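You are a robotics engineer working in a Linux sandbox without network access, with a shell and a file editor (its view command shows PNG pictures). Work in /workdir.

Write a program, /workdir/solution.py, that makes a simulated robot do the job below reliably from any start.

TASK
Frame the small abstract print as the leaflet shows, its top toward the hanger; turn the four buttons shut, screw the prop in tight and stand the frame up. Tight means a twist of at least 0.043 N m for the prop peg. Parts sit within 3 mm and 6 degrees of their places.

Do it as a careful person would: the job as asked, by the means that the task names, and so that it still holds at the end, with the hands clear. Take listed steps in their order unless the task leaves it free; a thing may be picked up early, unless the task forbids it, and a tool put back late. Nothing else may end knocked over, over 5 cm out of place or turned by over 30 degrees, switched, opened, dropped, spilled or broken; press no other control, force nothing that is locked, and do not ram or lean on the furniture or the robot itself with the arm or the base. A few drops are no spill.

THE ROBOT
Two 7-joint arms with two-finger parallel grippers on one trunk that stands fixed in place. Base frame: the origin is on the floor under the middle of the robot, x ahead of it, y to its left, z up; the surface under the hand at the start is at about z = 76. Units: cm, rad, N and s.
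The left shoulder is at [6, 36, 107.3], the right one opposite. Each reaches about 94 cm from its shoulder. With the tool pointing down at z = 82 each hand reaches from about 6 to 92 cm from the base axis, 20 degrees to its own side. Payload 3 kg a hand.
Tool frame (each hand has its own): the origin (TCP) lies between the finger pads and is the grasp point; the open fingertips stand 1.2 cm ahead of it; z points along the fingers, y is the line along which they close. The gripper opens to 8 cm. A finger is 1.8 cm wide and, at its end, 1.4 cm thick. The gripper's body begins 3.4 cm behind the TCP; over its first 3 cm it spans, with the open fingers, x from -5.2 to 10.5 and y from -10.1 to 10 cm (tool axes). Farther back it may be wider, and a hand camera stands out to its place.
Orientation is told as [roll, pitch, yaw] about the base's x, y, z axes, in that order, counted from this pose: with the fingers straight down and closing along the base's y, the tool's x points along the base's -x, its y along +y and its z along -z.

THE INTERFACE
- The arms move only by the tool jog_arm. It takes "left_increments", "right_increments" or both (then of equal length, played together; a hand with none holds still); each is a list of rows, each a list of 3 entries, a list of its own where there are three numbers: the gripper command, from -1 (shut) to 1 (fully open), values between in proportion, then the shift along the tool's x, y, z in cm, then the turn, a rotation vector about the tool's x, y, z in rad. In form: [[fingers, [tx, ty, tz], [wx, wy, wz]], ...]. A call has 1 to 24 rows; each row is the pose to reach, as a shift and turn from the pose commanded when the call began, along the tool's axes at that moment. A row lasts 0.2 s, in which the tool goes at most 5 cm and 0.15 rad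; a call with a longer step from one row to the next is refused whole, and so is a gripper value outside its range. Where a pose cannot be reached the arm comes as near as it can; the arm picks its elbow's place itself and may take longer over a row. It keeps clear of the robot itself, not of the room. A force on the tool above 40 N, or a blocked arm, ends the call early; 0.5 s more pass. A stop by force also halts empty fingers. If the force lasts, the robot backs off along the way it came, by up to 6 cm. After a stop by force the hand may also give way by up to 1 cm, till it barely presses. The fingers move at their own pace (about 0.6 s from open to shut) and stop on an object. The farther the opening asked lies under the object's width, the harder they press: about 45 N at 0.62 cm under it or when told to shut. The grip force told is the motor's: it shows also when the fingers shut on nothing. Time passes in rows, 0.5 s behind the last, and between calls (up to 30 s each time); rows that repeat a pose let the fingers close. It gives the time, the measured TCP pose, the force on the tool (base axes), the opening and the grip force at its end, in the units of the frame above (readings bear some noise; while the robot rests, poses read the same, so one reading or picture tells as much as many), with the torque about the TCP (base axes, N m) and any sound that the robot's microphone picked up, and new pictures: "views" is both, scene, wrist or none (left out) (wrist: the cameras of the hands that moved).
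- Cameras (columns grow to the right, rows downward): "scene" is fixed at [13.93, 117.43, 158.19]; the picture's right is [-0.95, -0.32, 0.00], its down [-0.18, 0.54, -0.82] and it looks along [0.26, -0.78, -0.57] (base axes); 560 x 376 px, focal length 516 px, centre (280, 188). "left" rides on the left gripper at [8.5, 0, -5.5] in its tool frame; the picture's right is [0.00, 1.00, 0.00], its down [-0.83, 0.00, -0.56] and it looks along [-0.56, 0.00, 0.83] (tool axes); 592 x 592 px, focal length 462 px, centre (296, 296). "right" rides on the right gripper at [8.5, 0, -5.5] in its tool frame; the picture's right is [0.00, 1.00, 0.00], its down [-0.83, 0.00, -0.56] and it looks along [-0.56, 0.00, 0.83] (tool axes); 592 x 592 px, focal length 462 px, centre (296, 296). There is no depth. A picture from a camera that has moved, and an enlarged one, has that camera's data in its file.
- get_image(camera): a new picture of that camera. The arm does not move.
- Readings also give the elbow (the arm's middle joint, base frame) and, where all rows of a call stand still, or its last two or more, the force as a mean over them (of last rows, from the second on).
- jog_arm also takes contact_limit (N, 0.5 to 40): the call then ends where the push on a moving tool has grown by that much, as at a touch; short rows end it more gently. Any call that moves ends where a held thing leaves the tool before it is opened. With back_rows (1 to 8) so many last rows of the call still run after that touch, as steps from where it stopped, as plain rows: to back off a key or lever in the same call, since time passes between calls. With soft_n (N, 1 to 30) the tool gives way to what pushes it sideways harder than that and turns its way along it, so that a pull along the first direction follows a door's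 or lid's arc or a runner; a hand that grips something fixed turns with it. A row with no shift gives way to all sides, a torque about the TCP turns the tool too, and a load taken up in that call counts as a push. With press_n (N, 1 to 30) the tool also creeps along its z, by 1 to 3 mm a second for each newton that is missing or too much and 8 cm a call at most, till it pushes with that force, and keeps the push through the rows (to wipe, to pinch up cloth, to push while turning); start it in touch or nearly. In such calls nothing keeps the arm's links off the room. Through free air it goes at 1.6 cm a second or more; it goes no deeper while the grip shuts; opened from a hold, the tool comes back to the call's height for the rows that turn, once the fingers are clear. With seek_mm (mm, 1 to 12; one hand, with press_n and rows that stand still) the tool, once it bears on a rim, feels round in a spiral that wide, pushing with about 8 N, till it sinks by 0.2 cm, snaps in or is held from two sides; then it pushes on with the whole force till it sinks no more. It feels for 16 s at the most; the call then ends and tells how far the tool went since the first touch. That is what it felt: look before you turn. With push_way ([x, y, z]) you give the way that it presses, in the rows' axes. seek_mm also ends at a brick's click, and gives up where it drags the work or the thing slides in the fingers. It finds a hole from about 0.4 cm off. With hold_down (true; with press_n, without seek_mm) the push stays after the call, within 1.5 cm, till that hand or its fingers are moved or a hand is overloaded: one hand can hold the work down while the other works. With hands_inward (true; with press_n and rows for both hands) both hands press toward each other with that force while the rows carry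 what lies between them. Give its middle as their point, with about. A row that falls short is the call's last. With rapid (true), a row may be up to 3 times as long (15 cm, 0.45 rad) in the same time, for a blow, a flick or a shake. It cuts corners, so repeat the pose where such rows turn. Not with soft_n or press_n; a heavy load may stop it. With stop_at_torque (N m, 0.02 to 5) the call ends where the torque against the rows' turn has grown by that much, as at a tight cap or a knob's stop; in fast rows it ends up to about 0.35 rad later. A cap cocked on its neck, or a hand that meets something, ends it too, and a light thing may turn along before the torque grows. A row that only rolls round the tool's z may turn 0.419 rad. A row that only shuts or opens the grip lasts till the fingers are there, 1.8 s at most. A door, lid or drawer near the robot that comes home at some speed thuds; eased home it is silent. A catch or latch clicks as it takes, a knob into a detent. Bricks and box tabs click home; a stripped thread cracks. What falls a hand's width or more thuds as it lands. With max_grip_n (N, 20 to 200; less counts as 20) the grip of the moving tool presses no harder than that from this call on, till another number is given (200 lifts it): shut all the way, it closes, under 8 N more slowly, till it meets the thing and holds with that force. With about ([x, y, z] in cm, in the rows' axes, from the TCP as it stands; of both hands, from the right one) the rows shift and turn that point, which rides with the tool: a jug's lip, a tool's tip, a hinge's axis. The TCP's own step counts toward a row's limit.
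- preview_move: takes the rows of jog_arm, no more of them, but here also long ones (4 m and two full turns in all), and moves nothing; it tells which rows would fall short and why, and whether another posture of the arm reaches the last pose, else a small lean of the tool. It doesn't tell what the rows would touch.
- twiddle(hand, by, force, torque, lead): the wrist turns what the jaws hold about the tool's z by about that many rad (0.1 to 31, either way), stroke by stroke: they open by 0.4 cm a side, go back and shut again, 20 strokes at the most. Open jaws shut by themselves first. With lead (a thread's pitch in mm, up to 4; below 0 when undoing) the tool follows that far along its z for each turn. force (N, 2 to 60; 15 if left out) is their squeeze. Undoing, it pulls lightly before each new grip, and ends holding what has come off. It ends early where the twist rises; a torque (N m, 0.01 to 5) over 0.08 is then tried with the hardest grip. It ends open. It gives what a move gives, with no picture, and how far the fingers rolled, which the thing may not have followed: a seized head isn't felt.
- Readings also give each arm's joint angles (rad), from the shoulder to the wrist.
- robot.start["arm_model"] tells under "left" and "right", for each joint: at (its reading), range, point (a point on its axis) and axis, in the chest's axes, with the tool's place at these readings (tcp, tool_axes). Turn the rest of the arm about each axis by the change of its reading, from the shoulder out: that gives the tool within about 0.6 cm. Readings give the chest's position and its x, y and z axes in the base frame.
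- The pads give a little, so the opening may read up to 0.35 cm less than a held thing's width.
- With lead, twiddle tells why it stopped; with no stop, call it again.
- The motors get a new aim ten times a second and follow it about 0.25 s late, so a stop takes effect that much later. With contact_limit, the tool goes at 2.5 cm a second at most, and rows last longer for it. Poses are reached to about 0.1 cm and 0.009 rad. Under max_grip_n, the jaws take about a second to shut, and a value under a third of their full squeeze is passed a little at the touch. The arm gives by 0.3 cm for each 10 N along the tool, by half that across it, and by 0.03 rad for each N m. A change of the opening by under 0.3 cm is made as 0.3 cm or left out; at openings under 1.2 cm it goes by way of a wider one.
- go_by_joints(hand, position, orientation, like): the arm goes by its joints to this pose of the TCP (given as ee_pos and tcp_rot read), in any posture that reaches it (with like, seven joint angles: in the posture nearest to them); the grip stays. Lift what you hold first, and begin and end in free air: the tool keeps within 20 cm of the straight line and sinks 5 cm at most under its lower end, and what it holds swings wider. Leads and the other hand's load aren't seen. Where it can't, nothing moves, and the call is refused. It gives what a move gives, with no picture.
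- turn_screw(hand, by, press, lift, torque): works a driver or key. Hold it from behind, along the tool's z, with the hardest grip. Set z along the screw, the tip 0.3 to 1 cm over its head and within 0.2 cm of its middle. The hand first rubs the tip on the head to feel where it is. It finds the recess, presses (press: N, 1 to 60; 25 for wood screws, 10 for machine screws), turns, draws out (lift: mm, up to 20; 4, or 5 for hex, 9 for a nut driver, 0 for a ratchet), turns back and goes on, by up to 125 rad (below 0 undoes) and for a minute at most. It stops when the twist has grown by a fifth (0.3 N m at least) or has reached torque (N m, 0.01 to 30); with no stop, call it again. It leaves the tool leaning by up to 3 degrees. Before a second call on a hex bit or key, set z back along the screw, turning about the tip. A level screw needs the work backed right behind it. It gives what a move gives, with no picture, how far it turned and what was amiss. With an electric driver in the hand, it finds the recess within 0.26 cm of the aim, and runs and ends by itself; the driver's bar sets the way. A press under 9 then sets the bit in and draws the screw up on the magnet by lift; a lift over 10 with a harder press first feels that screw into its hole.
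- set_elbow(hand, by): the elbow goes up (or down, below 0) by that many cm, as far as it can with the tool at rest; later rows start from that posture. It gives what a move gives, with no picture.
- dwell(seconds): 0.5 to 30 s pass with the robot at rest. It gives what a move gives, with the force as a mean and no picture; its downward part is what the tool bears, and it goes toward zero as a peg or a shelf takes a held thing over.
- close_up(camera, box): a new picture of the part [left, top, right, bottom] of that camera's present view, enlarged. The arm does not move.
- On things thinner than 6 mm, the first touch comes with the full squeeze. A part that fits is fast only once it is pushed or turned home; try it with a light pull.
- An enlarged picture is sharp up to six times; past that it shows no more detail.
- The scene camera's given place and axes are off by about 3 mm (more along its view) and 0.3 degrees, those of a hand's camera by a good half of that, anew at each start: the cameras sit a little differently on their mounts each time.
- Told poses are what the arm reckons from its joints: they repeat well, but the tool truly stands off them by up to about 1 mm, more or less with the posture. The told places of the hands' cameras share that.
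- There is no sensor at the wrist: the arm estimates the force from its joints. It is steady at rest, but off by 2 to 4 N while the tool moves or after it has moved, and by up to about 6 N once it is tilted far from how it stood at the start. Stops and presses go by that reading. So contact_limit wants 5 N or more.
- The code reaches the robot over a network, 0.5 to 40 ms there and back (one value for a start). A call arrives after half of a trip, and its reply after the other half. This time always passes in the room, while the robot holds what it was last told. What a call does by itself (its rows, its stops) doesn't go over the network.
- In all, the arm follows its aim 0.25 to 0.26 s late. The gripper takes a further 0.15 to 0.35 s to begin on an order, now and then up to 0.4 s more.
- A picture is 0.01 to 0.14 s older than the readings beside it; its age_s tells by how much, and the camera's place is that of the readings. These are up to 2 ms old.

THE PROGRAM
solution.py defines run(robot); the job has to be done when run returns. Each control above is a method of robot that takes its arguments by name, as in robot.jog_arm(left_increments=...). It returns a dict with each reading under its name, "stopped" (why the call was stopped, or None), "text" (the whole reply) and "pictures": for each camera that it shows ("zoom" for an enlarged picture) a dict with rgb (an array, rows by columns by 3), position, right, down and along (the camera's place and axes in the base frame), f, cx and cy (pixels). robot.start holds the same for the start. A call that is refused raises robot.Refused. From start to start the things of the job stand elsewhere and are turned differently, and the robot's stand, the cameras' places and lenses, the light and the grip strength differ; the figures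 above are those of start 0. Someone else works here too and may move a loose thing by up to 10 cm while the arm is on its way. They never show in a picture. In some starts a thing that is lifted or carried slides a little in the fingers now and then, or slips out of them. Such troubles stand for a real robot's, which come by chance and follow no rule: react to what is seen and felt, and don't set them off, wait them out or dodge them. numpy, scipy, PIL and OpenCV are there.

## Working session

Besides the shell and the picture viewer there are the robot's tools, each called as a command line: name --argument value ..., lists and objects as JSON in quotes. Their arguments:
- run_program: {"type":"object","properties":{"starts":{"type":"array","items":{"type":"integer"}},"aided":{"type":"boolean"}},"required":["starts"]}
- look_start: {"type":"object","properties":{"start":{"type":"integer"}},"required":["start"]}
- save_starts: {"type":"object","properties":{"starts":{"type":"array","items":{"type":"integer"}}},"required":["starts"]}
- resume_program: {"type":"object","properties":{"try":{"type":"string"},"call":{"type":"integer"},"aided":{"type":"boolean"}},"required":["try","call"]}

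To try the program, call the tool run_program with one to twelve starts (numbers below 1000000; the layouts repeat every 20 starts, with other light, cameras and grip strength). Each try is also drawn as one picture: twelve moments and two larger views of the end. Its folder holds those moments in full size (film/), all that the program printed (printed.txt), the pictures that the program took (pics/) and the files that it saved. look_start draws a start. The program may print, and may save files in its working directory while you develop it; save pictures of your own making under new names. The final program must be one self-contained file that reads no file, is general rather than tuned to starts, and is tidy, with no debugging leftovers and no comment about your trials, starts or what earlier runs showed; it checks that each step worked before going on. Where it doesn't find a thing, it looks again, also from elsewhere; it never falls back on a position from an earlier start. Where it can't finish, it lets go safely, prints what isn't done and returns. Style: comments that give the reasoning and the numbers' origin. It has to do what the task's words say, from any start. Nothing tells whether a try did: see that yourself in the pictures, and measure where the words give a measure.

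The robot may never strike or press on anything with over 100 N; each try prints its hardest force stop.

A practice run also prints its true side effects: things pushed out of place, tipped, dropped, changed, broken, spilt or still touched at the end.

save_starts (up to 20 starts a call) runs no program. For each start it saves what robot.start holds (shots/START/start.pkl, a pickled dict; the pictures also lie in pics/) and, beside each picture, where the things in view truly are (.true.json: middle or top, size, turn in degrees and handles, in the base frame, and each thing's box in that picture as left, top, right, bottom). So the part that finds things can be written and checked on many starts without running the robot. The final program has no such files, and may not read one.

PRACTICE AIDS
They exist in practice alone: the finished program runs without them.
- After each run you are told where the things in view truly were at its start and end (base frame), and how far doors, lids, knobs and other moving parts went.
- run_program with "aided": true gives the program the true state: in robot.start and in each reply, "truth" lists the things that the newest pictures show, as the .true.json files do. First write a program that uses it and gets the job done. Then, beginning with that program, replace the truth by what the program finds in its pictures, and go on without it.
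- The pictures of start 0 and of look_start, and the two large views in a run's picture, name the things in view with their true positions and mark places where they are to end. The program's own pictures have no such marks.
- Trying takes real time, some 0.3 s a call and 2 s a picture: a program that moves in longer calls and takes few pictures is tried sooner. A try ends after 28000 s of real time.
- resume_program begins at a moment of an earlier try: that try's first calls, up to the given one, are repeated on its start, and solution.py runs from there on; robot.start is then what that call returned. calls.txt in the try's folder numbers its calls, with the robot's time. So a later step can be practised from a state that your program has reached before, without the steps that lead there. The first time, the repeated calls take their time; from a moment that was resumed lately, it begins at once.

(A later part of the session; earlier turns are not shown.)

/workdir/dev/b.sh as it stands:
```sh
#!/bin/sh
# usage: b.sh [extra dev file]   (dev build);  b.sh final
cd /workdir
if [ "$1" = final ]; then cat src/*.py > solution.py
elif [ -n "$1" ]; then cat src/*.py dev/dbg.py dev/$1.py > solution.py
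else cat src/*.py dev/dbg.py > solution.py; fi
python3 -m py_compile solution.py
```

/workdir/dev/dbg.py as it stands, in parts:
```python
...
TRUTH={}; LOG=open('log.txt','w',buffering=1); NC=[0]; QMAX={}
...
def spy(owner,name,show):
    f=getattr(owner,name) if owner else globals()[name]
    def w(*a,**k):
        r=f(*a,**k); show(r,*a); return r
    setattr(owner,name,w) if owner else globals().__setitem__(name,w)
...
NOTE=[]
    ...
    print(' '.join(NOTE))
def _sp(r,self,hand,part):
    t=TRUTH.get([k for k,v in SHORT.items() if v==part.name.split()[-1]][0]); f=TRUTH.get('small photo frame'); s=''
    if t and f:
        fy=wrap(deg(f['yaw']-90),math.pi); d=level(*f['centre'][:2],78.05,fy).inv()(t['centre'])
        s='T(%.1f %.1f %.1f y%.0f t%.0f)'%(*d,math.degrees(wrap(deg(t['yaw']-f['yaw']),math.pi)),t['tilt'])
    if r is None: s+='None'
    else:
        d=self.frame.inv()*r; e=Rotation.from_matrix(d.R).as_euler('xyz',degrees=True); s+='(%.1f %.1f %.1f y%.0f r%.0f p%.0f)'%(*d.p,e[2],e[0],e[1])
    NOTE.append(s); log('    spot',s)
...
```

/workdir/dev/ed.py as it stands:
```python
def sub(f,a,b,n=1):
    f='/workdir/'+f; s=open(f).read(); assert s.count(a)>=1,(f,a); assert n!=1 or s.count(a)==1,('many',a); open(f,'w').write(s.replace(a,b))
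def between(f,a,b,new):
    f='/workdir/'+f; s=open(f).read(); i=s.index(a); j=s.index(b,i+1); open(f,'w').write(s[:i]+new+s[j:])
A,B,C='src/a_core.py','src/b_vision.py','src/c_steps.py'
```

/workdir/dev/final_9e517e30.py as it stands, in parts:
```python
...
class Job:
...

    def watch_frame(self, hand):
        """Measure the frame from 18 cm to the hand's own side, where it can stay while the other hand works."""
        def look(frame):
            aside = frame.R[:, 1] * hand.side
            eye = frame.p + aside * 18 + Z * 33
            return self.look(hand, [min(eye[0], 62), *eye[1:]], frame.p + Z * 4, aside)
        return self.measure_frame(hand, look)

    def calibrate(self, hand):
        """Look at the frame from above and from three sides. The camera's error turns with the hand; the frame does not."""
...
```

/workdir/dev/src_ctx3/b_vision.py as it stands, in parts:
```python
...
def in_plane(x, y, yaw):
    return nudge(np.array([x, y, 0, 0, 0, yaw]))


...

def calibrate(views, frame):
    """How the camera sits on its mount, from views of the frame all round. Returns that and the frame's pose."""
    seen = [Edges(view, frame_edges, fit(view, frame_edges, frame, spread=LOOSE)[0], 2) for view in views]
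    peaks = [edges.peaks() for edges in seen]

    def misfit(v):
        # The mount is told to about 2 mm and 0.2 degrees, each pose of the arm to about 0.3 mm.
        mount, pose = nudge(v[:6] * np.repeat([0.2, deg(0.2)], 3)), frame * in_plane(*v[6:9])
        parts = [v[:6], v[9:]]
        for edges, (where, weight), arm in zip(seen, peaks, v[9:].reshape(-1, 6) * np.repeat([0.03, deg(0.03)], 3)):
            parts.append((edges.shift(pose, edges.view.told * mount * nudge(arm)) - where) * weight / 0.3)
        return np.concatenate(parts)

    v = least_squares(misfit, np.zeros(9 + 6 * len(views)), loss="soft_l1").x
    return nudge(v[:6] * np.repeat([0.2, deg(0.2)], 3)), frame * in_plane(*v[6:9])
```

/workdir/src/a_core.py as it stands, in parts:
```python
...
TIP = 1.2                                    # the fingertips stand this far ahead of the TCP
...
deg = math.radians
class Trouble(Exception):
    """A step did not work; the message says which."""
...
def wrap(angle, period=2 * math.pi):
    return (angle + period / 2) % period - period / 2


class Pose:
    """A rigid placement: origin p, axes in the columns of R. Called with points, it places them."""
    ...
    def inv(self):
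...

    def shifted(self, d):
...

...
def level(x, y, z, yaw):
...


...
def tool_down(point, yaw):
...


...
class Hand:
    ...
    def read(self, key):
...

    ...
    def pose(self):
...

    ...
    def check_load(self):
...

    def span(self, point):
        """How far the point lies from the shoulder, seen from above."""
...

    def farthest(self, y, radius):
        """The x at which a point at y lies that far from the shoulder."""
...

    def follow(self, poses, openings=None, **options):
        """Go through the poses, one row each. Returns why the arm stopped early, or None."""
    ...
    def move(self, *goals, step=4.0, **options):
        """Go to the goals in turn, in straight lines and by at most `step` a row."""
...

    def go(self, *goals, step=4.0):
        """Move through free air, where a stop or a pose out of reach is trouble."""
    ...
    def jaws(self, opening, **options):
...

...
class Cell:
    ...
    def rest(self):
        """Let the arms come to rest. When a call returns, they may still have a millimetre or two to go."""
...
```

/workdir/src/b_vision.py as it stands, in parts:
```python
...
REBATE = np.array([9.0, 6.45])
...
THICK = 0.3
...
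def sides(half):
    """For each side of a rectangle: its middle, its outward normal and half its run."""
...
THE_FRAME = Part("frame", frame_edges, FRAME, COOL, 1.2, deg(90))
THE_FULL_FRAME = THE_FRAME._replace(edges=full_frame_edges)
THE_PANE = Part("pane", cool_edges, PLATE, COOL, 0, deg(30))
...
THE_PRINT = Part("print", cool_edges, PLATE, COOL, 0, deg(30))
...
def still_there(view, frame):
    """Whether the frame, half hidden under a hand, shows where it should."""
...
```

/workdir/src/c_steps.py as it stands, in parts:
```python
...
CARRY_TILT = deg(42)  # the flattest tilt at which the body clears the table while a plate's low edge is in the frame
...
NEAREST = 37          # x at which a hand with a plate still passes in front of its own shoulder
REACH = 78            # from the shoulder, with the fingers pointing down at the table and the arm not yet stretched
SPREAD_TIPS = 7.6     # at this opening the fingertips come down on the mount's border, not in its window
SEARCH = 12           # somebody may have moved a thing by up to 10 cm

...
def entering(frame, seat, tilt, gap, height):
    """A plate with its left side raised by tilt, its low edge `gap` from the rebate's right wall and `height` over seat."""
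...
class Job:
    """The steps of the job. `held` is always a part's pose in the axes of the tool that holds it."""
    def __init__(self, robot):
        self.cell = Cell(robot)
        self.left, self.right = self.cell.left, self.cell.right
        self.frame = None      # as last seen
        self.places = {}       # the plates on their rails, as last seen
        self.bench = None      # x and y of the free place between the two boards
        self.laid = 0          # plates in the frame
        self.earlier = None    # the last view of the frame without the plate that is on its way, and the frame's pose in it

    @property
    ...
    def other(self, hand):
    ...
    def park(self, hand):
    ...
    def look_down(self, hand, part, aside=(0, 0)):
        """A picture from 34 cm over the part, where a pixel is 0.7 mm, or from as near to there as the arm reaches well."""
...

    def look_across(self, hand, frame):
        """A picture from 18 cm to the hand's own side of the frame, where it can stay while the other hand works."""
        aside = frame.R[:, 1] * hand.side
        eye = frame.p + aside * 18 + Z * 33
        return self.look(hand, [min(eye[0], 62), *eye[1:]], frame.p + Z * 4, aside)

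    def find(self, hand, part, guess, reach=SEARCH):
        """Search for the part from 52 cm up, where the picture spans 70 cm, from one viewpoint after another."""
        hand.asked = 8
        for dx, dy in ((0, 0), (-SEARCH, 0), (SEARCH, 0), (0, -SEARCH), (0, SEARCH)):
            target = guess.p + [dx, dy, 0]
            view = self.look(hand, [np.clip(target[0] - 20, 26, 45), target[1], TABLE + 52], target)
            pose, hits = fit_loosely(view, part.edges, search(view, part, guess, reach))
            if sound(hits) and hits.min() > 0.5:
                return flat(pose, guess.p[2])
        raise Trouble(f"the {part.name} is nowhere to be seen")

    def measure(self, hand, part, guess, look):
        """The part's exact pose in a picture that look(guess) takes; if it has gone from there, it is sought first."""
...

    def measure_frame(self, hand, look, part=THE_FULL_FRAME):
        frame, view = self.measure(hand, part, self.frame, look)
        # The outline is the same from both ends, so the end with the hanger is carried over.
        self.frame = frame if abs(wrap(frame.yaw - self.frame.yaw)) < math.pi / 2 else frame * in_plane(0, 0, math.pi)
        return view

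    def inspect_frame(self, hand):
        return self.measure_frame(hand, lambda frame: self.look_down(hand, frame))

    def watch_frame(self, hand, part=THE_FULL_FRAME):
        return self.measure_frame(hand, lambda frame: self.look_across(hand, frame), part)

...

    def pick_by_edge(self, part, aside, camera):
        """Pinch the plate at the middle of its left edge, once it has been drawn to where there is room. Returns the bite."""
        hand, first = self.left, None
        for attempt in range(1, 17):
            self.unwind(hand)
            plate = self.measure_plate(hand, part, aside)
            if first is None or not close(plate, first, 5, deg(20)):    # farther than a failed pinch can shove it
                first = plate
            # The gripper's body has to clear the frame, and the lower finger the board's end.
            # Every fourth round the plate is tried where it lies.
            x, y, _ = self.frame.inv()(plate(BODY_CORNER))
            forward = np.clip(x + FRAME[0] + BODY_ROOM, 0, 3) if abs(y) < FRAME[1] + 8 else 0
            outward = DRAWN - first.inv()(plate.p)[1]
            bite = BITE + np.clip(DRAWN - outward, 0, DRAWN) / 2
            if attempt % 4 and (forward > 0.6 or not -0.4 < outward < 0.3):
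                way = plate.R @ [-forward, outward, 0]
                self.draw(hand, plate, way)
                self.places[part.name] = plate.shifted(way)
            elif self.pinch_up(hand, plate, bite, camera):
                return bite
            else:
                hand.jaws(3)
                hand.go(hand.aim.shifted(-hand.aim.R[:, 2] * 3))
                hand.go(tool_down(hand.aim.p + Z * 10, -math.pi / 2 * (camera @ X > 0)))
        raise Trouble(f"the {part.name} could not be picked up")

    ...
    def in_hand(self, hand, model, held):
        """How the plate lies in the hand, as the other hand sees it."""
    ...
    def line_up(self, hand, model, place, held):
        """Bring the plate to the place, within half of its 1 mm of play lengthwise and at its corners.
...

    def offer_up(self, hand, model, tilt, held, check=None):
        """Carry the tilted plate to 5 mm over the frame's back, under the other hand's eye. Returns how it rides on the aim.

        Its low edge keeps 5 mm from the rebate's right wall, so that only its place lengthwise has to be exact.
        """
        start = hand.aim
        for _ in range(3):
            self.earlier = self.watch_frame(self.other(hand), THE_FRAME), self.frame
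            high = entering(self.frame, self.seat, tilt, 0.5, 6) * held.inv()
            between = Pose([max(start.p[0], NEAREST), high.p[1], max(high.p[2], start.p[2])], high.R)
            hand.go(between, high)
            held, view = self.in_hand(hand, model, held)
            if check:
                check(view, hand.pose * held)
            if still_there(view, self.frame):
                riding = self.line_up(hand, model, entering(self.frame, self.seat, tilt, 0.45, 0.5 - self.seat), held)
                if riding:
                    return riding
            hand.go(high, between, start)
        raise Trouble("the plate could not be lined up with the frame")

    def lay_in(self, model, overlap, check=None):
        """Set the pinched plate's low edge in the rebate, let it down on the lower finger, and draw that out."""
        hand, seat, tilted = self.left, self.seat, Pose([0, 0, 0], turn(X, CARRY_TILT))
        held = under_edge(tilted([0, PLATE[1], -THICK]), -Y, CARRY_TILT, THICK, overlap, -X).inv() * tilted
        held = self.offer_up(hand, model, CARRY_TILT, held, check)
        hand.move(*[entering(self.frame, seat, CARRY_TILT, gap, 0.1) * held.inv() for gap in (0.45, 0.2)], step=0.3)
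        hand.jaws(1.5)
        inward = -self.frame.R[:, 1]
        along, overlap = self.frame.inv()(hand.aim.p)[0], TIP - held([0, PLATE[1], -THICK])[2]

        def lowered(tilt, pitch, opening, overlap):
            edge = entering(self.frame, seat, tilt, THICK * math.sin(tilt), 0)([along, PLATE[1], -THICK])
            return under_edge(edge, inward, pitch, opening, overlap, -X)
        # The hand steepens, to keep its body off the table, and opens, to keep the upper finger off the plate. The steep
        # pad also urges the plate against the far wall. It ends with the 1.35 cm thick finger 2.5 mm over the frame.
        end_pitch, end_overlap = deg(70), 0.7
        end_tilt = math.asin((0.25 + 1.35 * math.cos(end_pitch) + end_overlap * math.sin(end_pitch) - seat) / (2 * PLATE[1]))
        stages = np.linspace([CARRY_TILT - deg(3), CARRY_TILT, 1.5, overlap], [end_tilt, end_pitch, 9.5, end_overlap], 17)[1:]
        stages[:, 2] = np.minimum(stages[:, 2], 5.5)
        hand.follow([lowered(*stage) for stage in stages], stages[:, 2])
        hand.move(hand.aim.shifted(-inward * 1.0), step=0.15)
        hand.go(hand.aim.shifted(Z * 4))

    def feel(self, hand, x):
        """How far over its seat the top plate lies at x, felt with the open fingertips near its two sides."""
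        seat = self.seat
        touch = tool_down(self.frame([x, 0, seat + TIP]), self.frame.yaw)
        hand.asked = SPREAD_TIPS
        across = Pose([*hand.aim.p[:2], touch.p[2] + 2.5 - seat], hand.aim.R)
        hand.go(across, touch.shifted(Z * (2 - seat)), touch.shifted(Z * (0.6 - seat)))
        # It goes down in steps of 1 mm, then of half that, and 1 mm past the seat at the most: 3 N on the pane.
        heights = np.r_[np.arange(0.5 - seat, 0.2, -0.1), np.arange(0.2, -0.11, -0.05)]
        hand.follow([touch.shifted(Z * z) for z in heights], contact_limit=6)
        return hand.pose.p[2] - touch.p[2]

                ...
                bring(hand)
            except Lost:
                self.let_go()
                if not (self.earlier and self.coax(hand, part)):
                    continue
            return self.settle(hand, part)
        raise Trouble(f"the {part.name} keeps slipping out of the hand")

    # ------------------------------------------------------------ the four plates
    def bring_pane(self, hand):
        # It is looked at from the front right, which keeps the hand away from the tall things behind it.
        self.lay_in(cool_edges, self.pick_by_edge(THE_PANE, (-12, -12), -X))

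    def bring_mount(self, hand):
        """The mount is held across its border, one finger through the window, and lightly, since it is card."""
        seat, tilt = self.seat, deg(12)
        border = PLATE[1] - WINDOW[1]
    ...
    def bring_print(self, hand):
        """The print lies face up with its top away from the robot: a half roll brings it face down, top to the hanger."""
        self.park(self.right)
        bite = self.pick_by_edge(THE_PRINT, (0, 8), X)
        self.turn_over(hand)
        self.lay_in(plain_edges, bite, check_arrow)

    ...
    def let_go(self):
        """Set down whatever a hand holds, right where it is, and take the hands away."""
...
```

run_program --starts '[140,149,123]' --aided true

```text
start 140: the program ran to its end; ended at 338 s after 196 calls; force stops 1, the hardest at 54 N; side effects: none; picture: runs/086_start140/film.png
truly, at the start (base frame, cm): small photo frame middle [51.3, 15.6, 77.1], turned 83.0 degrees; small pane middle [48.0, 50.0, 78.7], turned -90.0 degrees; window mount middle [48.0, 34.0, 78.7], turned -90.0 degrees; small abstract print middle [45.9, -6.7, 78.7], turned -89.0 degrees; small backing board middle [46.1, -22.7, 79.2], turned 91.0 degrees; prop peg middle [58.8, -14.5, 80.7], turned -89.0 degrees; checked cloth middle [69.9, -23.2, 76.6], its own corners [[76.4, -27.8, 76.5], [78.1, -30.6, 76.3], [78.6, -30.0, 76.1], [70.2, -22.1, 77.0]], 26% lying open; print board middle [48.5, -14.7, 77.6], turned -89.0 degrees; sand abstract print middle [80.6, -8.3, 76.0], its own corners [[66.5, 3.1, 76.0], [65.2, -17.9, 76.0], [94.8, -19.7, 76.0], [96.1, 1.3, 76.0]], 100% lying open; kitten print middle [80.9, -8.2, 76.1], its own corners [[66.6, 3.1, 76.1], [65.5, -17.9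, 76.1], [95.1, -19.4, 76.1], [96.2, 1.5, 76.1]], 100% lying open; rust abstract print middle [81.1, -8.1, 76.1], its own corners [[66.7, 3.1, 76.1], [65.7, -17.9, 76.1], [95.4, -19.2, 76.1], [96.4, 1.8, 76.1]], 100% lying open; lower left turn button middle [56.4, 7.7, 78.6], turned to 0.0 degrees (shut 0.0, open 180.0); upper right turn button middle [45.7, 23.5, 78.6], turned to 0.0 degrees (shut 0.0, open 180.0); lower right turn button middle [56.1, 22.2, 78.6], turned to 0.0 degrees (shut 0.0, open 180.0); pane board middle [48.0, 42.0, 77.3], turned -90.0 degrees; upper left turn button middle [46.0, 8.9, 78.6], turned to 0.0 degrees (shut 0.0, open 180.0)
truly, at the end (base frame, cm): small photo frame middle [56.6, 11.5, 77.1], turned 88.0 degrees; small pane middle [57.2, 11.8, 78.4], turned -92.0 degrees; window mount middle [48.0, 34.0, 78.7], turned -90.0 degrees; small abstract print middle [45.9, -6.7, 78.7], turned -89.0 degrees; small backing board middle [46.1, -22.7, 79.2], turned 91.0 degrees; prop peg middle [58.8, -14.5, 80.7], turned -89.0 degrees; spray bottle trigger middle [62.4, 58.6, 98.5], turned to -0.0 degrees (shut 0.0, open 20.0); spray bottle middle [63.0, 55.0, 89.5], turned -80.0 degrees; pane board middle [48.0, 42.0, 77.3], turned -90.0 degrees
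truly, parts that move: lower left turn button turns from 0 (shut) to 180 (open) degrees: 0 at the start, 0 to 0 on the way, 0 at the end; upper right turn button turns from 0 (shut) to 180 (open) degrees: 0 at the start, 0 to 0 on the way, -0 at the end; lower right turn button turns from 0 (shut) to 180 (open) degrees: 0 at the start, 0 to 0 on the way, 0 at the end; upper left turn button turns from 0 (shut) to 180 (open) degrees: 0 at the start, 0 to 0 on the way, 0 at the end; left table drawer slides from 0 (shut) to 340 (open) mm: 0 at the start, 0 to 0 on the way, 0 at the end; spray bottle trigger turns from 0 (shut) to 20 (open) degrees: -0 at the start, -0 to -0 on the way, -0 at the end
28 SHORT right [ 54.   15.9 103.9] [ 53.4  15.9 104.5]  can: row 6 (row 6: the arm is stretched; short by 0.7 cm and 0.017 rad)']
Stopped: the left arm did not get to [61.8 11.5 80. ]: stopped in row 6 (left hand): the force on the tool passed its limit at 54 N (the readings are from after the stop); the commanded pose is now the measured one. Not done: the pane, the window mount, the print, the backing, the buttons, the peg, standing the frame up.
draw(-0.0 0.7) draw(-0.0 0.3) pinch1.43 
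|drop0 T(0.3 1.1 0.4 y4 t11)(0.3 1.1 0.3 y4 r9 p-6) T(0.4 0.9 0.4 y3 t11)(0.4 0.9 0.2 y3 r9 p-5) T(0.4 0.8 0.4 y3 t11)(0.3 0.8 0.4 y2 r8 p-6) T(0.4 0.7 0.4 y3 t10)(0.4 0.7 0.4 y2 r8 p-5) T(0.4 0.7 0.4 y2 t10)(0.5 0.8 0.2 y2 r10 p-2) T(0.5 0.5 0.4 y2 t12)(0.9 0.3 -0.5 y-1 r2 p-1)

start 149: the program ran to its end; ended at 259 s after 147 calls; force stops 1, the hardest at 40 N; side effects: none; picture: runs/086_start149/film.png
truly, at the start (base frame, cm): small photo frame middle [74.2, 5.7, 77.1], turned 87.0 degrees; small pane middle [66.0, 40.4, 78.7], turned -85.0 degrees; window mount middle [67.3, 24.5, 78.7], turned -85.0 degrees; small abstract print middle [66.5, -13.5, 78.7], turned -87.0 degrees; small backing board middle [67.4, -29.4, 79.2], turned 93.0 degrees; prop peg middle [79.6, -20.8, 80.7], turned -87.0 degrees; pane board middle [66.7, 32.5, 77.3], turned -85.0 degrees; spray bottle trigger middle [82.4, 48.6, 98.5], turned to -0.0 degrees (shut 0.0, open 20.0); upper right turn button middle [68.0, 13.2, 78.6], turned to 0.0 degrees (shut 0.0, open 180.0); spray bottle middle [83.0, 45.0, 89.5], turned -80.0 degrees; print board middle [69.4, -21.3, 77.6], turned -87.0 degrees; lower right turn button middle [78.5, 12.7, 78.6], turned to 0.0 degrees (shut 0.0, open 180.0); dry-wipe marker middle [87.6, 34.6, 76.9], turned -108.0 degrees; upper left turn button middle [69.3, -1.3, 78.6], turned to 0.0 degrees (shut 0.0, open 180.0); left table drawer middle [74.7, 19.0, 67.1], slid to 0.0 (shut 0.0, open 34.0); marker cap middle [92.5, 33.0, 76.9], turned -108.0 degrees
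truly, at the end (base frame, cm): small photo frame middle [78.4, 5.5, 77.1], turned 90.0 degrees; small pane middle [78.7, 5.5, 77.7], turned -90.0 degrees; window mount middle [67.3, 24.5, 78.7], turned -85.0 degrees; small abstract print middle [66.5, -13.5, 78.7], turned -87.0 degrees; small backing board middle [67.4, -29.4, 79.2], turned 93.0 degrees; prop peg middle [79.6, -20.8, 80.7], turned -87.0 degrees
truly, parts that move: spray bottle trigger turns from 0 (shut) to 20 (open) degrees: -0 at the start, -0 to -0 on the way, -0 at the end; upper right turn button turns from 0 (shut) to 180 (open) degrees: 0 at the start, 0 to 0 on the way, 0 at the end; lower right turn button turns from 0 (shut) to 180 (open) degrees: 0 at the start, 0 to 0 on the way, 0 at the end; upper left turn button turns from 0 (shut) to 180 (open) degrees: 0 at the start, 0 to 0 on the way, 0 at the end; left table drawer slides from 0 (shut) to 340 (open) mm: 0 at the start, 0 to 0 on the way, 0 at the end; lower left turn button turns from 0 (shut) to 180 (open) degrees: 0 at the start, 0 to 0 on the way, 0 at the end
31 SHORT right [ 72.8  14.8 102.9] [ 68.7  11.8 104.3]  can: row 8 (row 8: the arm is stretched; short by 0.9 cm and 0.07 rad)']
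Stopped: the left arm did not get to [78.   6.2 78.9]: stopped in row 20 (left hand): the force on the tool passed its limit at 40 N (the readings are from after the stop); the commanded pose is now the measured one. Not done: the pane, the window mount, the print, the backing, the buttons, the peg, standing the frame up.
draw(-0.1 0.7) draw(-0.0 0.4) pinch1.45 
|drop0 T(0.9 1.9 1.0 y2 t6)(0.9 1.8 1.0 y1 r5 p-0) T(0.2 0.0 -0.3 y0 t4)(0.6 0.7 -1.5 y-1 r-1 p-3)

start 123: the program ran to its end; ended at 645 s after 378 calls; force stops 0; side effects: none; picture: runs/086_start123/film.png
truly, at the start (base frame, cm): small photo frame middle [65.6, 4.6, 77.1], turned 91.0 degrees; small pane middle [57.3, 38.8, 78.7], turned -92.0 degrees; window mount middle [56.7, 22.8, 78.7], turned -92.0 degrees; small abstract print middle [57.2, -18.0, 78.7], turned -90.0 degrees; small backing board middle [57.3, -34.0, 79.2], turned 90.0 degrees; prop peg middle [69.9, -26.0, 80.7], turned -90.0 degrees; upper right turn button middle [58.9, 11.6, 78.6], turned to 0.0 degrees (shut 0.0, open 180.0); lower right turn button middle [69.4, 11.9, 78.6], turned to 0.0 degrees (shut 0.0, open 180.0); pane board middle [57.0, 30.8, 77.3], turned -92.0 degrees; spray bottle trigger middle [72.4, 48.6, 98.5], turned to -0.0 degrees (shut 0.0, open 20.0); print board middle [59.7, -25.9, 77.6], turned -90.0 degrees; upper left turn button middle [61.2, -2.7, 78.6], turned to 0.0 degrees (shut 0.0, open 180.0); spray bottle middle [73.0, 45.0, 89.5], turned -80.0 degrees; lower left turn button middle [71.7, -2.5, 78.6], turned to 0.0 degrees (shut 0.0, open 180.0); dry-wipe marker middle [77.6, 34.6, 76.9], turned -108.0 degrees; left table drawer middle [64.7, 19.0, 67.1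], slid to 0.0 (shut 0.0, open 34.0)
truly, at the end (base frame, cm): small photo frame middle [57.8, 3.1, 77.1], turned 116.0 degrees; small pane middle [59.4, 4.8, 78.6], turned -72.0 degrees; window mount middle [56.7, 22.8, 78.7], turned -92.0 degrees; small abstract print middle [56.5, -18.9, 78.7], turned -88.0 degrees; small backing board middle [57.1, -34.8, 79.2], turned 92.0 degrees; prop peg middle [69.5, -26.6, 80.7], turned -88.0 degrees; spray bottle trigger middle [72.4, 48.6, 98.5], turned to -0.0 degrees (shut 0.0, open 20.0)
truly, parts that move: upper right turn button turns from 0 (shut) to 180 (open) degrees: 0 at the start, 0 to 0 on the way, -0 at the end; lower right turn button turns from 0 (shut) to 180 (open) degrees: 0 at the start, 0 to 0 on the way, 0 at the end; spray bottle trigger turns from 0 (shut) to 20 (open) degrees: -0 at the start, -0 to -0 on the way, -0 at the end; upper left turn button turns from 0 (shut) to 180 (open) degrees: 0 at the start, 0 to 0 on the way, 0 at the end; lower left turn button turns from 0 (shut) to 180 (open) degrees: 0 at the start, 0 to 0 on the way, 0 at the end; left table drawer slides from 0 (shut) to 340 (open) mm: 0 at the start, 0 to 0 on the way, 0 at the end; right table drawer slides from 0 (shut) to 340 (open) mm: 0 at the start, 0 to 0 on the way, 0 at the end
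Stopped: the pane does not lie flat in the frame. Not done: the pane, the window mount, the print, the backing, the buttons, the peg, standing the frame up.
draw(0.0 0.7) pinch1.48 ih(-0.1 -0.7) 
|drop0 T(1.7 1.7 0.7 y-15 t8)(1.7 1.7 0.7 y-16 r7 p-4) T(1.9 1.4 0.7 y-13 t9)(1.8 1.4 0.7 y-14 r7 p-4) T(1.9 1.3 0.7 y-12 t9)(1.8 1.2 0.7 y-12 r7 p-4) T(1.9 1.0 0.7 y-11 t8)(1.8 0.9 0.7 y-12 r6 p-4) T(1.8 0.7 0.5 y-12 t1)(1.8 0.8 0.4 y-12 r1 p0) T(1.8 0.6 0.5 y-11 t1)(0.5 -1.3 -0.6 y1 r2 p3) 1.49 1.44 T(1.9 0.8 0.5 y-11 t1)(-0.0 -1.6 0.1 y0 r0 p0) T(2.0 0.9 0.5 y-11 t1)(-0.0 -1.6 0.1 y-0 r0 p-0) T(2.0 0.9 0.5 y-11 t1)(1.9 0.8 0.4 y-11 r1 p1) T(1.8 0.7 0.5 y-11 t1)(1.8 0.8 0.3 y-11 r1 p0) T(1.9 0.7 0.5 y-11 t1)(-0.0 -1.5 0.0 y-0 r0 p0) T(1.9 0.9 0.5 y-11 t1)(-0.0 -1.6 0.1 y0 r0 p-0) 1.45 1.23 T(2.1 0.9 0.5 y-8 t9)(1.4 -2.2 0.8 y0 r2 p0) T(2.2 1.1 0.5 y-8 t9)(-0.0 0.2 0.2 y-0 r-2 p-0) 1.98 1.97 T(2.1 1.0 0.5 y-8 t9)(-0.0 0.1 0.2 y-0 r-2 p-0) 1.97 1.96 T(2.1 0.9 0.5 y-8 t9)(-0.0 0.2 0.2 y-0 r-2 p-0) 1.97 1.98 T(2.2 0.8 0.5 y-8 t9)(-0.1 0.1 0.4 y-0 r-2 p-0)
```

```bash
cd /workdir; cp -r src dev/src_finder; cp dev/src_ctx10b/b_vision.py src/b_vision.py; python3 - <<'E'
exec(open('/workdir/dev/ed.py').read())
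s=open('dev/dbg.py').read(); open('dev/dbg.py','w').write(s[:s.index('def _sp(r,self,hand,part):')].replace("'coax'","'sweep_rails','gauge_peg'"))
sub(C,'''        self.earlier = None    # the last view of the frame without the plate that is on its way, and the frame's pose in it
''','')
# frame measuring as before
sub(C,'''    def measure_frame(self, hand, look, part=THE_FULL_FRAME):
        frame, view = self.measure(hand, part, self.frame, look)
''','''    def measure_frame(self, hand, look, part):
        frame, view = self.measure(hand, part, self.frame, look)
''')
sub(C,"lambda frame: self.look_down(hand, frame))","lambda frame: self.look_down(hand, frame), THE_FULL_FRAME)")
between(C,'    def look_across(','    def find(self, hand, part','')
between(C,'    def watch_frame(','    def calibrate(','''    def watch_frame(self, hand):
        """Measure the frame from 18 cm to the hand's own side, where it can stay while the other hand works."""
        def look(frame):
            aside = frame.R[:, 1] * hand.side
            eye = frame.p + aside * 18 + Z * 33
            return self.look(hand, [min(eye[0], 62), *eye[1:]], frame.p + Z * 4, aside)
        return self.measure_frame(hand, look, THE_FRAME if self.laid < 4 else THE_FULL_FRAME)

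''')
between(C,'    def offer_up(','    def lay_in(','''    def dip(self, hand, model, riding):
        """Lower the plate's low edge to 3.5 mm under the rim. Returns how far the plate has twisted, and whether all is well.

        A corner of a steep plate that lands on the rim instead twists it between the pads by 3 degrees, and may shove the frame.
        """
        place = entering(self.frame, self.seat, CARRY_TILT, 0.45, -0.35 - self.seat)
        hand.go(place * riding.inv(), step=0.15)
        held, view = self.in_hand(hand, model, riding)
        twist = (place.inv() * hand.pose * held).yaw
        return twist, abs(twist) < deg(1.2) and still_there(view, self.frame)

    def offer_up(self, hand, model, tilt, held, check=None):
        """Carry the tilted plate to the frame's rim, under the other hand's eye. Returns how it rides on the aim.

        Its low edge keeps 5 mm from the rebate's right wall, so that only its place lengthwise has to be exact.
        """
        start, onward = hand.aim, Pose([0, 0, 0])
        for _ in range(4):
            self.watch_frame(self.other(hand))
            high = entering(self.frame, self.seat, tilt, 0.5, 6) * held.inv()
            between = Pose([max(start.p[0], NEAREST), high.p[1], max(high.p[2], start.p[2])], high.R)
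            hand.go(between, high)
            held, view = self.in_hand(hand, model, held)
            if check:
                check(view, hand.pose * held)
            place = entering(self.frame, self.seat, tilt, 0.45, 0.5 - self.seat) * onward
            riding = still_there(view, self.frame) and self.line_up(hand, model, place, held)
            if riding:
                twist, entered = self.dip(hand, model, riding * onward.inv()) if tilt == CARRY_TILT else (0, True)
                if entered:
                    return riding * onward.inv()
                onward = onward.shifted(-X * math.copysign(0.1, twist))    # by the play, away from the corner that has caught
            hand.go(high, between, start)
        raise Trouble("the plate could not be lined up with the frame")

''')
between(C,'    def feel(','    # ------------------------------------------------------------ the four plates','''    def feel(self, hand, x, deepest):
        """How far over its seat the top plate lies at x, felt with the open fingertips near its two sides."""
        seat = self.seat
        touch = tool_down(self.frame([x, 0, seat + TIP]), self.frame.yaw)
        hand.asked = 7.6    # the tips then come down on the mount's border, not in its window
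        across = Pose([*hand.aim.p[:2], touch.p[2] + 2.5 - seat], hand.aim.R)
        hand.go(across, touch.shifted(Z * (2.5 - seat)), touch.shifted(Z * (1.8 - seat)))    # clear of a plate on the buttons
        # It goes down in steps of 3 mm, from 5 mm over the frame's back in steps of 1 mm, and near the seat of half that.
        heights = np.r_[np.arange(1.5, 0.55, -0.3) - seat, np.arange(0.5 - seat, 0.2, -0.1), np.arange(0.2, deepest - 0.01, -0.05)]
        hand.follow([touch.shifted(Z * z) for z in heights], contact_limit=6)
        return hand.pose.p[2] - touch.p[2]

    def sweep_rails(self, hand):
        """Push whatever sticks out over the long rails back to the rim, between the buttons and beyond them.

        Pushed by its edge, a plate slides on the frame; dragged by its face, it would take the frame along.
        """
        hand.asked = 0
        for x, side in ((x, side) for x in (0, -8, 8) for side in (1, -1)):
            # The shut fingers reach 1.4 cm to each side. They pass 1.5 mm over the rail, halfway up a plate's edge.
            start, end = (tool_down(self.frame([x, side * (REBATE[1] + 1.4 + out), TIP + 0.15]), self.frame.yaw) for out in (2.5, 0))
            if 28 < hand.span(start.p) < REACH + 4:
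                hand.go(start.shifted(Z * 4), start.shifted(Z * 1.8))
                if not hand.move(start, step=0.3, contact_limit=6):
                    hand.move(end, step=0.3)
                hand.go(hand.aim.shifted(Z * 4))

    def settle(self, hand, part, fallen):
        """Check that the plate lies flat on its seat, and work it in if it does not. Returns whether it is on the frame at all."""
        self.laid += 1
        for attempt in range(6):
            if fallen or attempt > 1:
                self.sweep_rails(hand)
            ends = min(4.5, hand.farthest(self.frame.p[1], REACH) - self.frame.p[0]), -4.5    # short of the boss
            # 1 mm past the seat, the tips press the pane with 3 N. Only a fallen plate may be missing, and is sought deeper.
            bottom, top = (self.feel(hand, x, -THICK if fallen else -0.1) for x in ends)
            height = max(bottom, top)
            # One that has caught on the rim is 3 mm or more high; the heights are felt to 1 mm.
            if height > 0.18 and height + self.seat < THICK + 0.2:    # any higher, it is on a button
                # It is rubbed toward the wall at which it went in, 1 cm away from its higher end, and to and fro.
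                # Aimed 2 mm low, the tips press with 7 N, and they do not follow the plate when it sinks in.
                away = math.copysign(1, top - bottom)
                rub = (0, 0), (0, -0.6), (away, -0.6), (away, 0.3), (away, -0.2)
                hand.move(*[hand.pose.shifted(self.frame.R @ [dx, dy, -0.2]) for dx, dy in rub], step=0.15)
            hand.go(hand.aim.shifted(Z * 10))
            if fallen and height < -0.18:
                self.laid -= 1
                return False
            if height <= 0.18:
                return True
            # The frame may also have shifted, so that a finger has felt its rail.
            self.park(self.other(hand))
            self.inspect_frame(hand)
        raise Trouble(f"the {part.name} does not lie flat in the frame")

    def put(self, hand, part, bring):
        """Bring the plate into the frame. If it slips out, it is sought on the frame, if that was near, and on its rails."""
        for _ in range(3):
            try:
                bring(hand)
                fallen = False
            except Lost:
                fallen = np.linalg.norm(hand.pose.p - self.frame.p) < 18    # the hand offers a plate up from 15 cm away at most
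                self.let_go()
                if not fallen:
                    continue
                self.inspect_frame(hand)
            if self.settle(hand, part, fallen):
                return
        raise Trouble(f"the {part.name} keeps slipping out of the hand")

''')
sub(C,"SPREAD_TIPS = 7.6     # at this opening the fingertips come down on the mount's border, not in its window\n","")
sub(C,"self.lay_in(cool_edges, self.pick_by_edge(THE_PANE, (-12, -12), -X))","self.lay_in(hand, cool_edges, self.pick_by_edge(hand, THE_PANE, (-12, -12), -X))")
sub(C,"bite = self.pick_by_edge(THE_PRINT","bite = self.pick_by_edge(hand, THE_PRINT")
sub(C,"self.lay_in(plain_edges","self.lay_in(hand, plain_edges")
sub(C,"def pick_by_edge(self, part","def pick_by_edge(self, hand, part")
sub(C,"hand, first = self.left, None","first = None")
sub(C,"def lay_in(self, model","def lay_in(self, hand, model")
sub(C,"hand, seat, tilted = self.left, self.seat,","seat, tilted = self.seat,")
sub(C,"hand.move(*[entering(self.frame, seat, CARRY_TILT, gap, 0.1) * held.inv() for gap in (0.45, 0.2)], step=0.3)","hand.move(*[entering(self.frame, seat, CARRY_TILT, gap, 0.1) * held.inv() for gap in (0.45, 0.2)], step=0.3)")
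E
cat >> dev/dbg.py <<'E'
def rel(name):
    t=TRUTH.get(name); f=TRUTH.get('small photo frame')
    if not(t and f): return '?'
    d=level(*f['centre'][:2],78.05,wrap(deg(f['yaw']-90),math.pi)).inv()(t['centre'])
    return 'T(%.1f %.1f %.1f y%.0f t%.0f)'%(*d,math.degrees(wrap(deg(t['yaw']-f['yaw']),math.pi)),t['tilt'])
PL=['small pane','window mount','small abstract print','small backing board']
spy(Job,'dip',lambda r,*a: NOTE.append('dip%.1f%s'%(math.degrees(r[0]),'' if r[1] else '!')))
_sw=Job.sweep_rails
def _sw2(self,hand):
    NOTE.append(rel(PL[self.laid-1])); _sw(self,hand); NOTE.append('>'+rel(PL[self.laid-1]))
Job.sweep_rails=_sw2
E
cat > dev/drop.py <<'E'

# ---- dev: let each plate slide out over the frame, a little off; stop after the backing
RNG=[None]
def _drop(self,hand,model,place,held):
    if RNG[0] is None: RNG[0]=np.random.default_rng(int(abs(self.cell.robot.start['right_ee_pos'][0])*100)+SEED)
    g=RNG[0]; pinched=self.laid in(0,2)
    d=in_plane(g.normal()*0.15,g.normal()*(0.3 if pinched else 0.7),deg(g.normal()*0.7)); h=g.uniform(0.3,4.5)
    p=(self.frame*d*self.frame.inv()*place).shifted(Z*h)
    hand.go(p*held.inv()); hand.jaws(1.3 if pinched else 3); self.cell.rest(); hand.jaws(0); self.cell.rest()
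    NOTE.append('\n|drop%d h%.1f'%(self.laid,h))
    if hand.loaded: hand.jaws(1.5); hand.move(hand.aim.shifted(-hand.aim.R[:,2]*2),step=4); hand.jaws(0); self.cell.rest()
    hand.check_load()
SEED=0
Job.line_up=_drop
def _end(self): raise Trouble('end of test')
Job.turn_buttons=_end
E
dev/b.sh drop
```

```text
(no output)
```

run_program --starts '[140,149,123]' --aided true

```text
start 140: the program ran to its end; ended at 302 s after 187 calls; force stops 0; side effects: none; picture: runs/087_start140/film.png
truly, at the start (base frame, cm): small photo frame middle [51.3, 15.6, 77.1], turned 83.0 degrees; small pane middle [48.0, 50.0, 78.7], turned -90.0 degrees; window mount middle [48.0, 34.0, 78.7], turned -90.0 degrees; small abstract print middle [45.9, -6.7, 78.7], turned -89.0 degrees; small backing board middle [46.1, -22.7, 79.2], turned 91.0 degrees; prop peg middle [58.8, -14.5, 80.7], turned -89.0 degrees; checked cloth middle [69.9, -23.2, 76.6], its own corners [[76.4, -27.8, 76.5], [78.1, -30.6, 76.3], [78.6, -30.0, 76.1], [70.2, -22.1, 77.0]], 26% lying open; print board middle [48.5, -14.7, 77.6], turned -89.0 degrees; sand abstract print middle [80.6, -8.3, 76.0], its own corners [[66.5, 3.1, 76.0], [65.2, -17.9, 76.0], [94.8, -19.7, 76.0], [96.1, 1.3, 76.0]], 100% lying open; kitten print middle [80.9, -8.2, 76.1], its own corners [[66.6, 3.1, 76.1], [65.5, -17.9, 76.1], [95.1, -19.4, 76.1], [96.2, 1.5, 76.1]], 100% lying open; rust abstract print middle [81.1, -8.1, 76.1], its own corners [[66.7, 3.1, 76.1], [65.7, -17.9, 76.1], [95.4, -19.2, 76.1], [96.4, 1.8, 76.1]], 100% lying open; lower left turn button middle [56.4, 7.7, 78.6], turned to 0.0 degrees (shut 0.0, open 180.0); upper right turn button middle [45.7, 23.5, 78.6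], turned to 0.0 degrees (shut 0.0, open 180.0); lower right turn button middle [56.1, 22.2, 78.6], turned to 0.0 degrees (shut 0.0, open 180.0); pane board middle [48.0, 42.0, 77.3], turned -90.0 degrees; upper left turn button middle [46.0, 8.9, 78.6], turned to 0.0 degrees (shut 0.0, open 180.0)
truly, at the end (base frame, cm): small photo frame middle [58.3, 14.2, 77.1], turned 96.0 degrees; small pane middle [58.3, 14.3, 77.1], turned -84.0 degrees; window mount middle [48.0, 34.0, 78.7], turned -90.0 degrees; small abstract print middle [45.9, -6.7, 78.7], turned -89.0 degrees; small backing board middle [46.1, -22.7, 79.2], turned 91.0 degrees; prop peg middle [58.8, -14.5, 80.7], turned -89.0 degrees; spray bottle trigger middle [62.4, 58.6, 98.5], turned to -0.0 degrees (shut 0.0, open 20.0); spray bottle middle [63.0, 55.0, 89.5], turned -80.0 degrees; pane board middle [48.0, 42.0, 77.3], turned -90.0 degrees
truly, parts that move: lower left turn button turns from 0 (shut) to 180 (open) degrees: 0 at the start, 0 to 0 on the way, 0 at the end; upper right turn button turns from 0 (shut) to 180 (open) degrees: 0 at the start, 0 to 0.1 on the way, 0.1 at the end; lower right turn button turns from 0 (shut) to 180 (open) degrees: 0 at the start, 0 to 0 on the way, 0 at the end; upper left turn button turns from 0 (shut) to 180 (open) degrees: 0 at the start, 0 to 0 on the way, 0 at the end; left table drawer slides from 0 (shut) to 340 (open) mm: 0 at the start, 0 to 0 on the way, 0 at the end; spray bottle trigger turns from 0 (shut) to 20 (open) degrees: -0 at the start, -0 to -0 on the way, -0 at the end
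28 SHORT right [ 54.   15.9 103.9] [ 53.6  15.8 104.3]  can: row 6 (row 6: the arm is stretched; short by 0.6 cm and 0.017 rad)']
Stopped: the pane is nowhere to be seen. Not done: the pane, the window mount, the print, the backing, the buttons, the peg, standing the frame up.
draw(-0.0 0.7) pinch1.46 
|drop0 h3.7 T(-0.3 0.4 0.9 y8 t5) >T(0.1 0.5 -0.2 y0 t7) 1.19 1.32 T(0.0 0.1 -1.0 y0 t0)

start 149: the program ran to its end; ended at 562 s after 332 calls; force stops 0; side effects: none; picture: runs/087_start149/film.png
truly, at the start (base frame, cm): small photo frame middle [74.2, 5.7, 77.1], turned 87.0 degrees; small pane middle [66.0, 40.4, 78.7], turned -85.0 degrees; window mount middle [67.3, 24.5, 78.7], turned -85.0 degrees; small abstract print middle [66.5, -13.5, 78.7], turned -87.0 degrees; small backing board middle [67.4, -29.4, 79.2], turned 93.0 degrees; prop peg middle [79.6, -20.8, 80.7], turned -87.0 degrees; pane board middle [66.7, 32.5, 77.3], turned -85.0 degrees; spray bottle trigger middle [82.4, 48.6, 98.5], turned to -0.0 degrees (shut 0.0, open 20.0); upper right turn button middle [68.0, 13.2, 78.6], turned to 0.0 degrees (shut 0.0, open 180.0); spray bottle middle [83.0, 45.0, 89.5], turned -80.0 degrees; print board middle [69.4, -21.3, 77.6], turned -87.0 degrees; lower right turn button middle [78.5, 12.7, 78.6], turned to 0.0 degrees (shut 0.0, open 180.0); dry-wipe marker middle [87.6, 34.6, 76.9], turned -108.0 degrees; upper left turn button middle [69.3, -1.3, 78.6], turned to 0.0 degrees (shut 0.0, open 180.0); left table drawer middle [74.7, 19.0, 67.1], slid to 0.0 (shut 0.0, open 34.0); marker cap middle [92.5, 33.0, 76.9], turned -108.0 degrees
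truly, at the end (base frame, cm): small photo frame middle [79.3, 3.0, 77.1], turned 98.0 degrees; window mount middle [79.4, 3.1, 77.4], turned -82.0 degrees; small abstract print middle [79.3, 3.1, 77.7], turned -83.0 degrees; small backing board middle [67.4, -29.5, 79.2], turned 93.0 degrees; prop peg middle [79.6, -20.9, 80.7], turned -87.0 degrees
truly, parts that move: spray bottle trigger turns from 0 (shut) to 20 (open) degrees: -0 at the start, -0 to -0 on the way, -0 at the end; upper right turn button turns from 0 (shut) to 180 (open) degrees: 0 at the start, 0 to 4.1 on the way, 4.1 at the end; lower right turn button turns from 0 (shut) to 180 (open) degrees: 0 at the start, 0 to 0 on the way, 0 at the end; upper left turn button turns from 0 (shut) to 180 (open) degrees: 0 at the start, 0 to 0 on the way, 0 at the end; left table drawer slides from 0 (shut) to 340 (open) mm: 0 at the start, 0 to 0 on the way, 0 at the end; lower left turn button turns from 0 (shut) to 180 (open) degrees: 0 at the start, 0 to 0 on the way, 0 at the end; right table drawer slides from 0 (shut) to 340 (open) mm: 0 at the start, 0 to 0 on the way, 0 at the end
31 SHORT right [ 72.8  14.8 102.9] [ 68.7  11.8 104.2]  can: row 8 (row 8: the arm is stretched; short by 0.9 cm and 0.07 rad)']
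165 SHORT left [ 78.6  10.4 106. ] [ 78.6  10.6 104.1] can: row 12 (row 12: the arm is stretched; short by 1.9 cm and 0.0 rad)']
319 SHORT left [ 52.3 -22.8 121. ] [ 52.9 -16.1 121.8] can: row 2 (row 2: the arm is stretched; short by 0.8 cm and 0.017 rad)']
Stopped: the print is nowhere to be seen. Not done: the print, the backing, the buttons, the peg, standing the frame up.
draw(-0.1 0.7) pinch1.36 
|drop0 h0.7 T(0.1 0.3 -0.3 y0 t6) >T(0.0 0.1 -1.0 y-1 t0) -0.06 -0.08 
|drop1 h2.1 T(0.1 0.3 -0.1 y0 t4) >T(0.1 0.1 -0.1 y0 t4) 0.83 0.80 T(0.0 0.1 -0.6 y0 t0) >T(0.1 0.1 -0.6 y0 t0) -0.11 -0.09 draw(-0.5 0.7) draw(-0.5 0.4) pinch1.50 ih(0.2 -0.4) 
|drop2 h1.5 T(0.0 0.3 -0.0 y0 t177) >T(0.0 0.2 -0.0 y-1 t177) 0.49 0.50 T(0.0 0.1 -0.3 y-1 t180)

start 123: the program ran to its end; ended at 678 s after 387 calls; force stops 0; side effects: none; picture: runs/087_start123/film.png
truly, at the start (base frame, cm): small photo frame middle [65.6, 4.6, 77.1], turned 91.0 degrees; small pane middle [57.3, 38.8, 78.7], turned -92.0 degrees; window mount middle [56.7, 22.8, 78.7], turned -92.0 degrees; small abstract print middle [57.2, -18.0, 78.7], turned -90.0 degrees; small backing board middle [57.3, -34.0, 79.2], turned 90.0 degrees; prop peg middle [69.9, -26.0, 80.7], turned -90.0 degrees; upper right turn button middle [58.9, 11.6, 78.6], turned to 0.0 degrees (shut 0.0, open 180.0); lower right turn button middle [69.4, 11.9, 78.6], turned to 0.0 degrees (shut 0.0, open 180.0); pane board middle [57.0, 30.8, 77.3], turned -92.0 degrees; spray bottle trigger middle [72.4, 48.6, 98.5], turned to -0.0 degrees (shut 0.0, open 20.0); print board middle [59.7, -25.9, 77.6], turned -90.0 degrees; upper left turn button middle [61.2, -2.7, 78.6], turned to 0.0 degrees (shut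 0.0, open 180.0); spray bottle middle [73.0, 45.0, 89.5], turned -80.0 degrees; lower left turn button middle [71.7, -2.5, 78.6], turned to 0.0 degrees (shut 0.0, open 180.0); dry-wipe marker middle [77.6, 34.6, 76.9], turned -108.0 degrees; left table drawer middle [64.7, 19.0, 67.1], slid to 0.0 (shut 0.0, open 34.0)
truly, at the end (base frame, cm): small photo frame middle [57.2, -2.1, 77.1], turned 101.0 degrees; small abstract print middle [57.1, -2.1, 77.7], turned -79.0 degrees; small backing board middle [57.2, -2.1, 78.5], turned 101.0 degrees; prop peg middle [70.1, -26.4, 80.7], turned -88.0 degrees; spray bottle trigger middle [72.4, 48.6, 98.5], turned to -0.0 degrees (shut 0.0, open 20.0)
truly, parts that move: upper right turn button turns from 0 (shut) to 180 (open) degrees: 0 at the start, 0 to 0.9 on the way, 0.9 at the end; lower right turn button turns from 0 (shut) to 180 (open) degrees: 0 at the start, 0 to 0 on the way, 0 at the end; spray bottle trigger turns from 0 (shut) to 20 (open) degrees: -0 at the start, -0 to -0 on the way, -0 at the end; upper left turn button turns from 0 (shut) to 180 (open) degrees: 0 at the start, 0 to 0 on the way, 0 at the end; lower left turn button turns from 0 (shut) to 180 (open) degrees: 0 at the start, 0 to 0 on the way, 0 at the end; left table drawer slides from 0 (shut) to 340 (open) mm: 0 at the start, 0 to 0 on the way, 0 at the end; right table drawer slides from 0 (shut) to 340 (open) mm: 0 at the start, 0 to 0 on the way, 0 at the end
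Stopped: end of test. Not done: the buttons, the peg, standing the frame up.
draw(0.0 0.7) pinch1.45 
|drop0 h4.1 T(0.0 0.7 -0.1 y0 t7) >T(0.0 0.1 -0.3 y0 t6) 0.06 0.05 
|drop1 h4.5 T(0.0 0.9 0.5 y0 t9) >T(-0.1 0.1 -0.1 y0 t4) 0.88 0.08 T(-0.0 -0.1 -0.6 y0 t0) >T(-0.1 -0.1 -0.6 y0 t0) 0.02 0.02 draw(-0.9 0.7) pinch1.45 
|drop2 h1.4 T(-0.1 0.2 -0.0 y0 t177) >T(0.0 0.1 -0.0 y0 t177) 0.02 0.04 
|drop3 h3.8 T(0.1 0.3 0.7 y0 t2) >T(0.0 0.0 0.5 y0 t0) -0.02 -0.01
```

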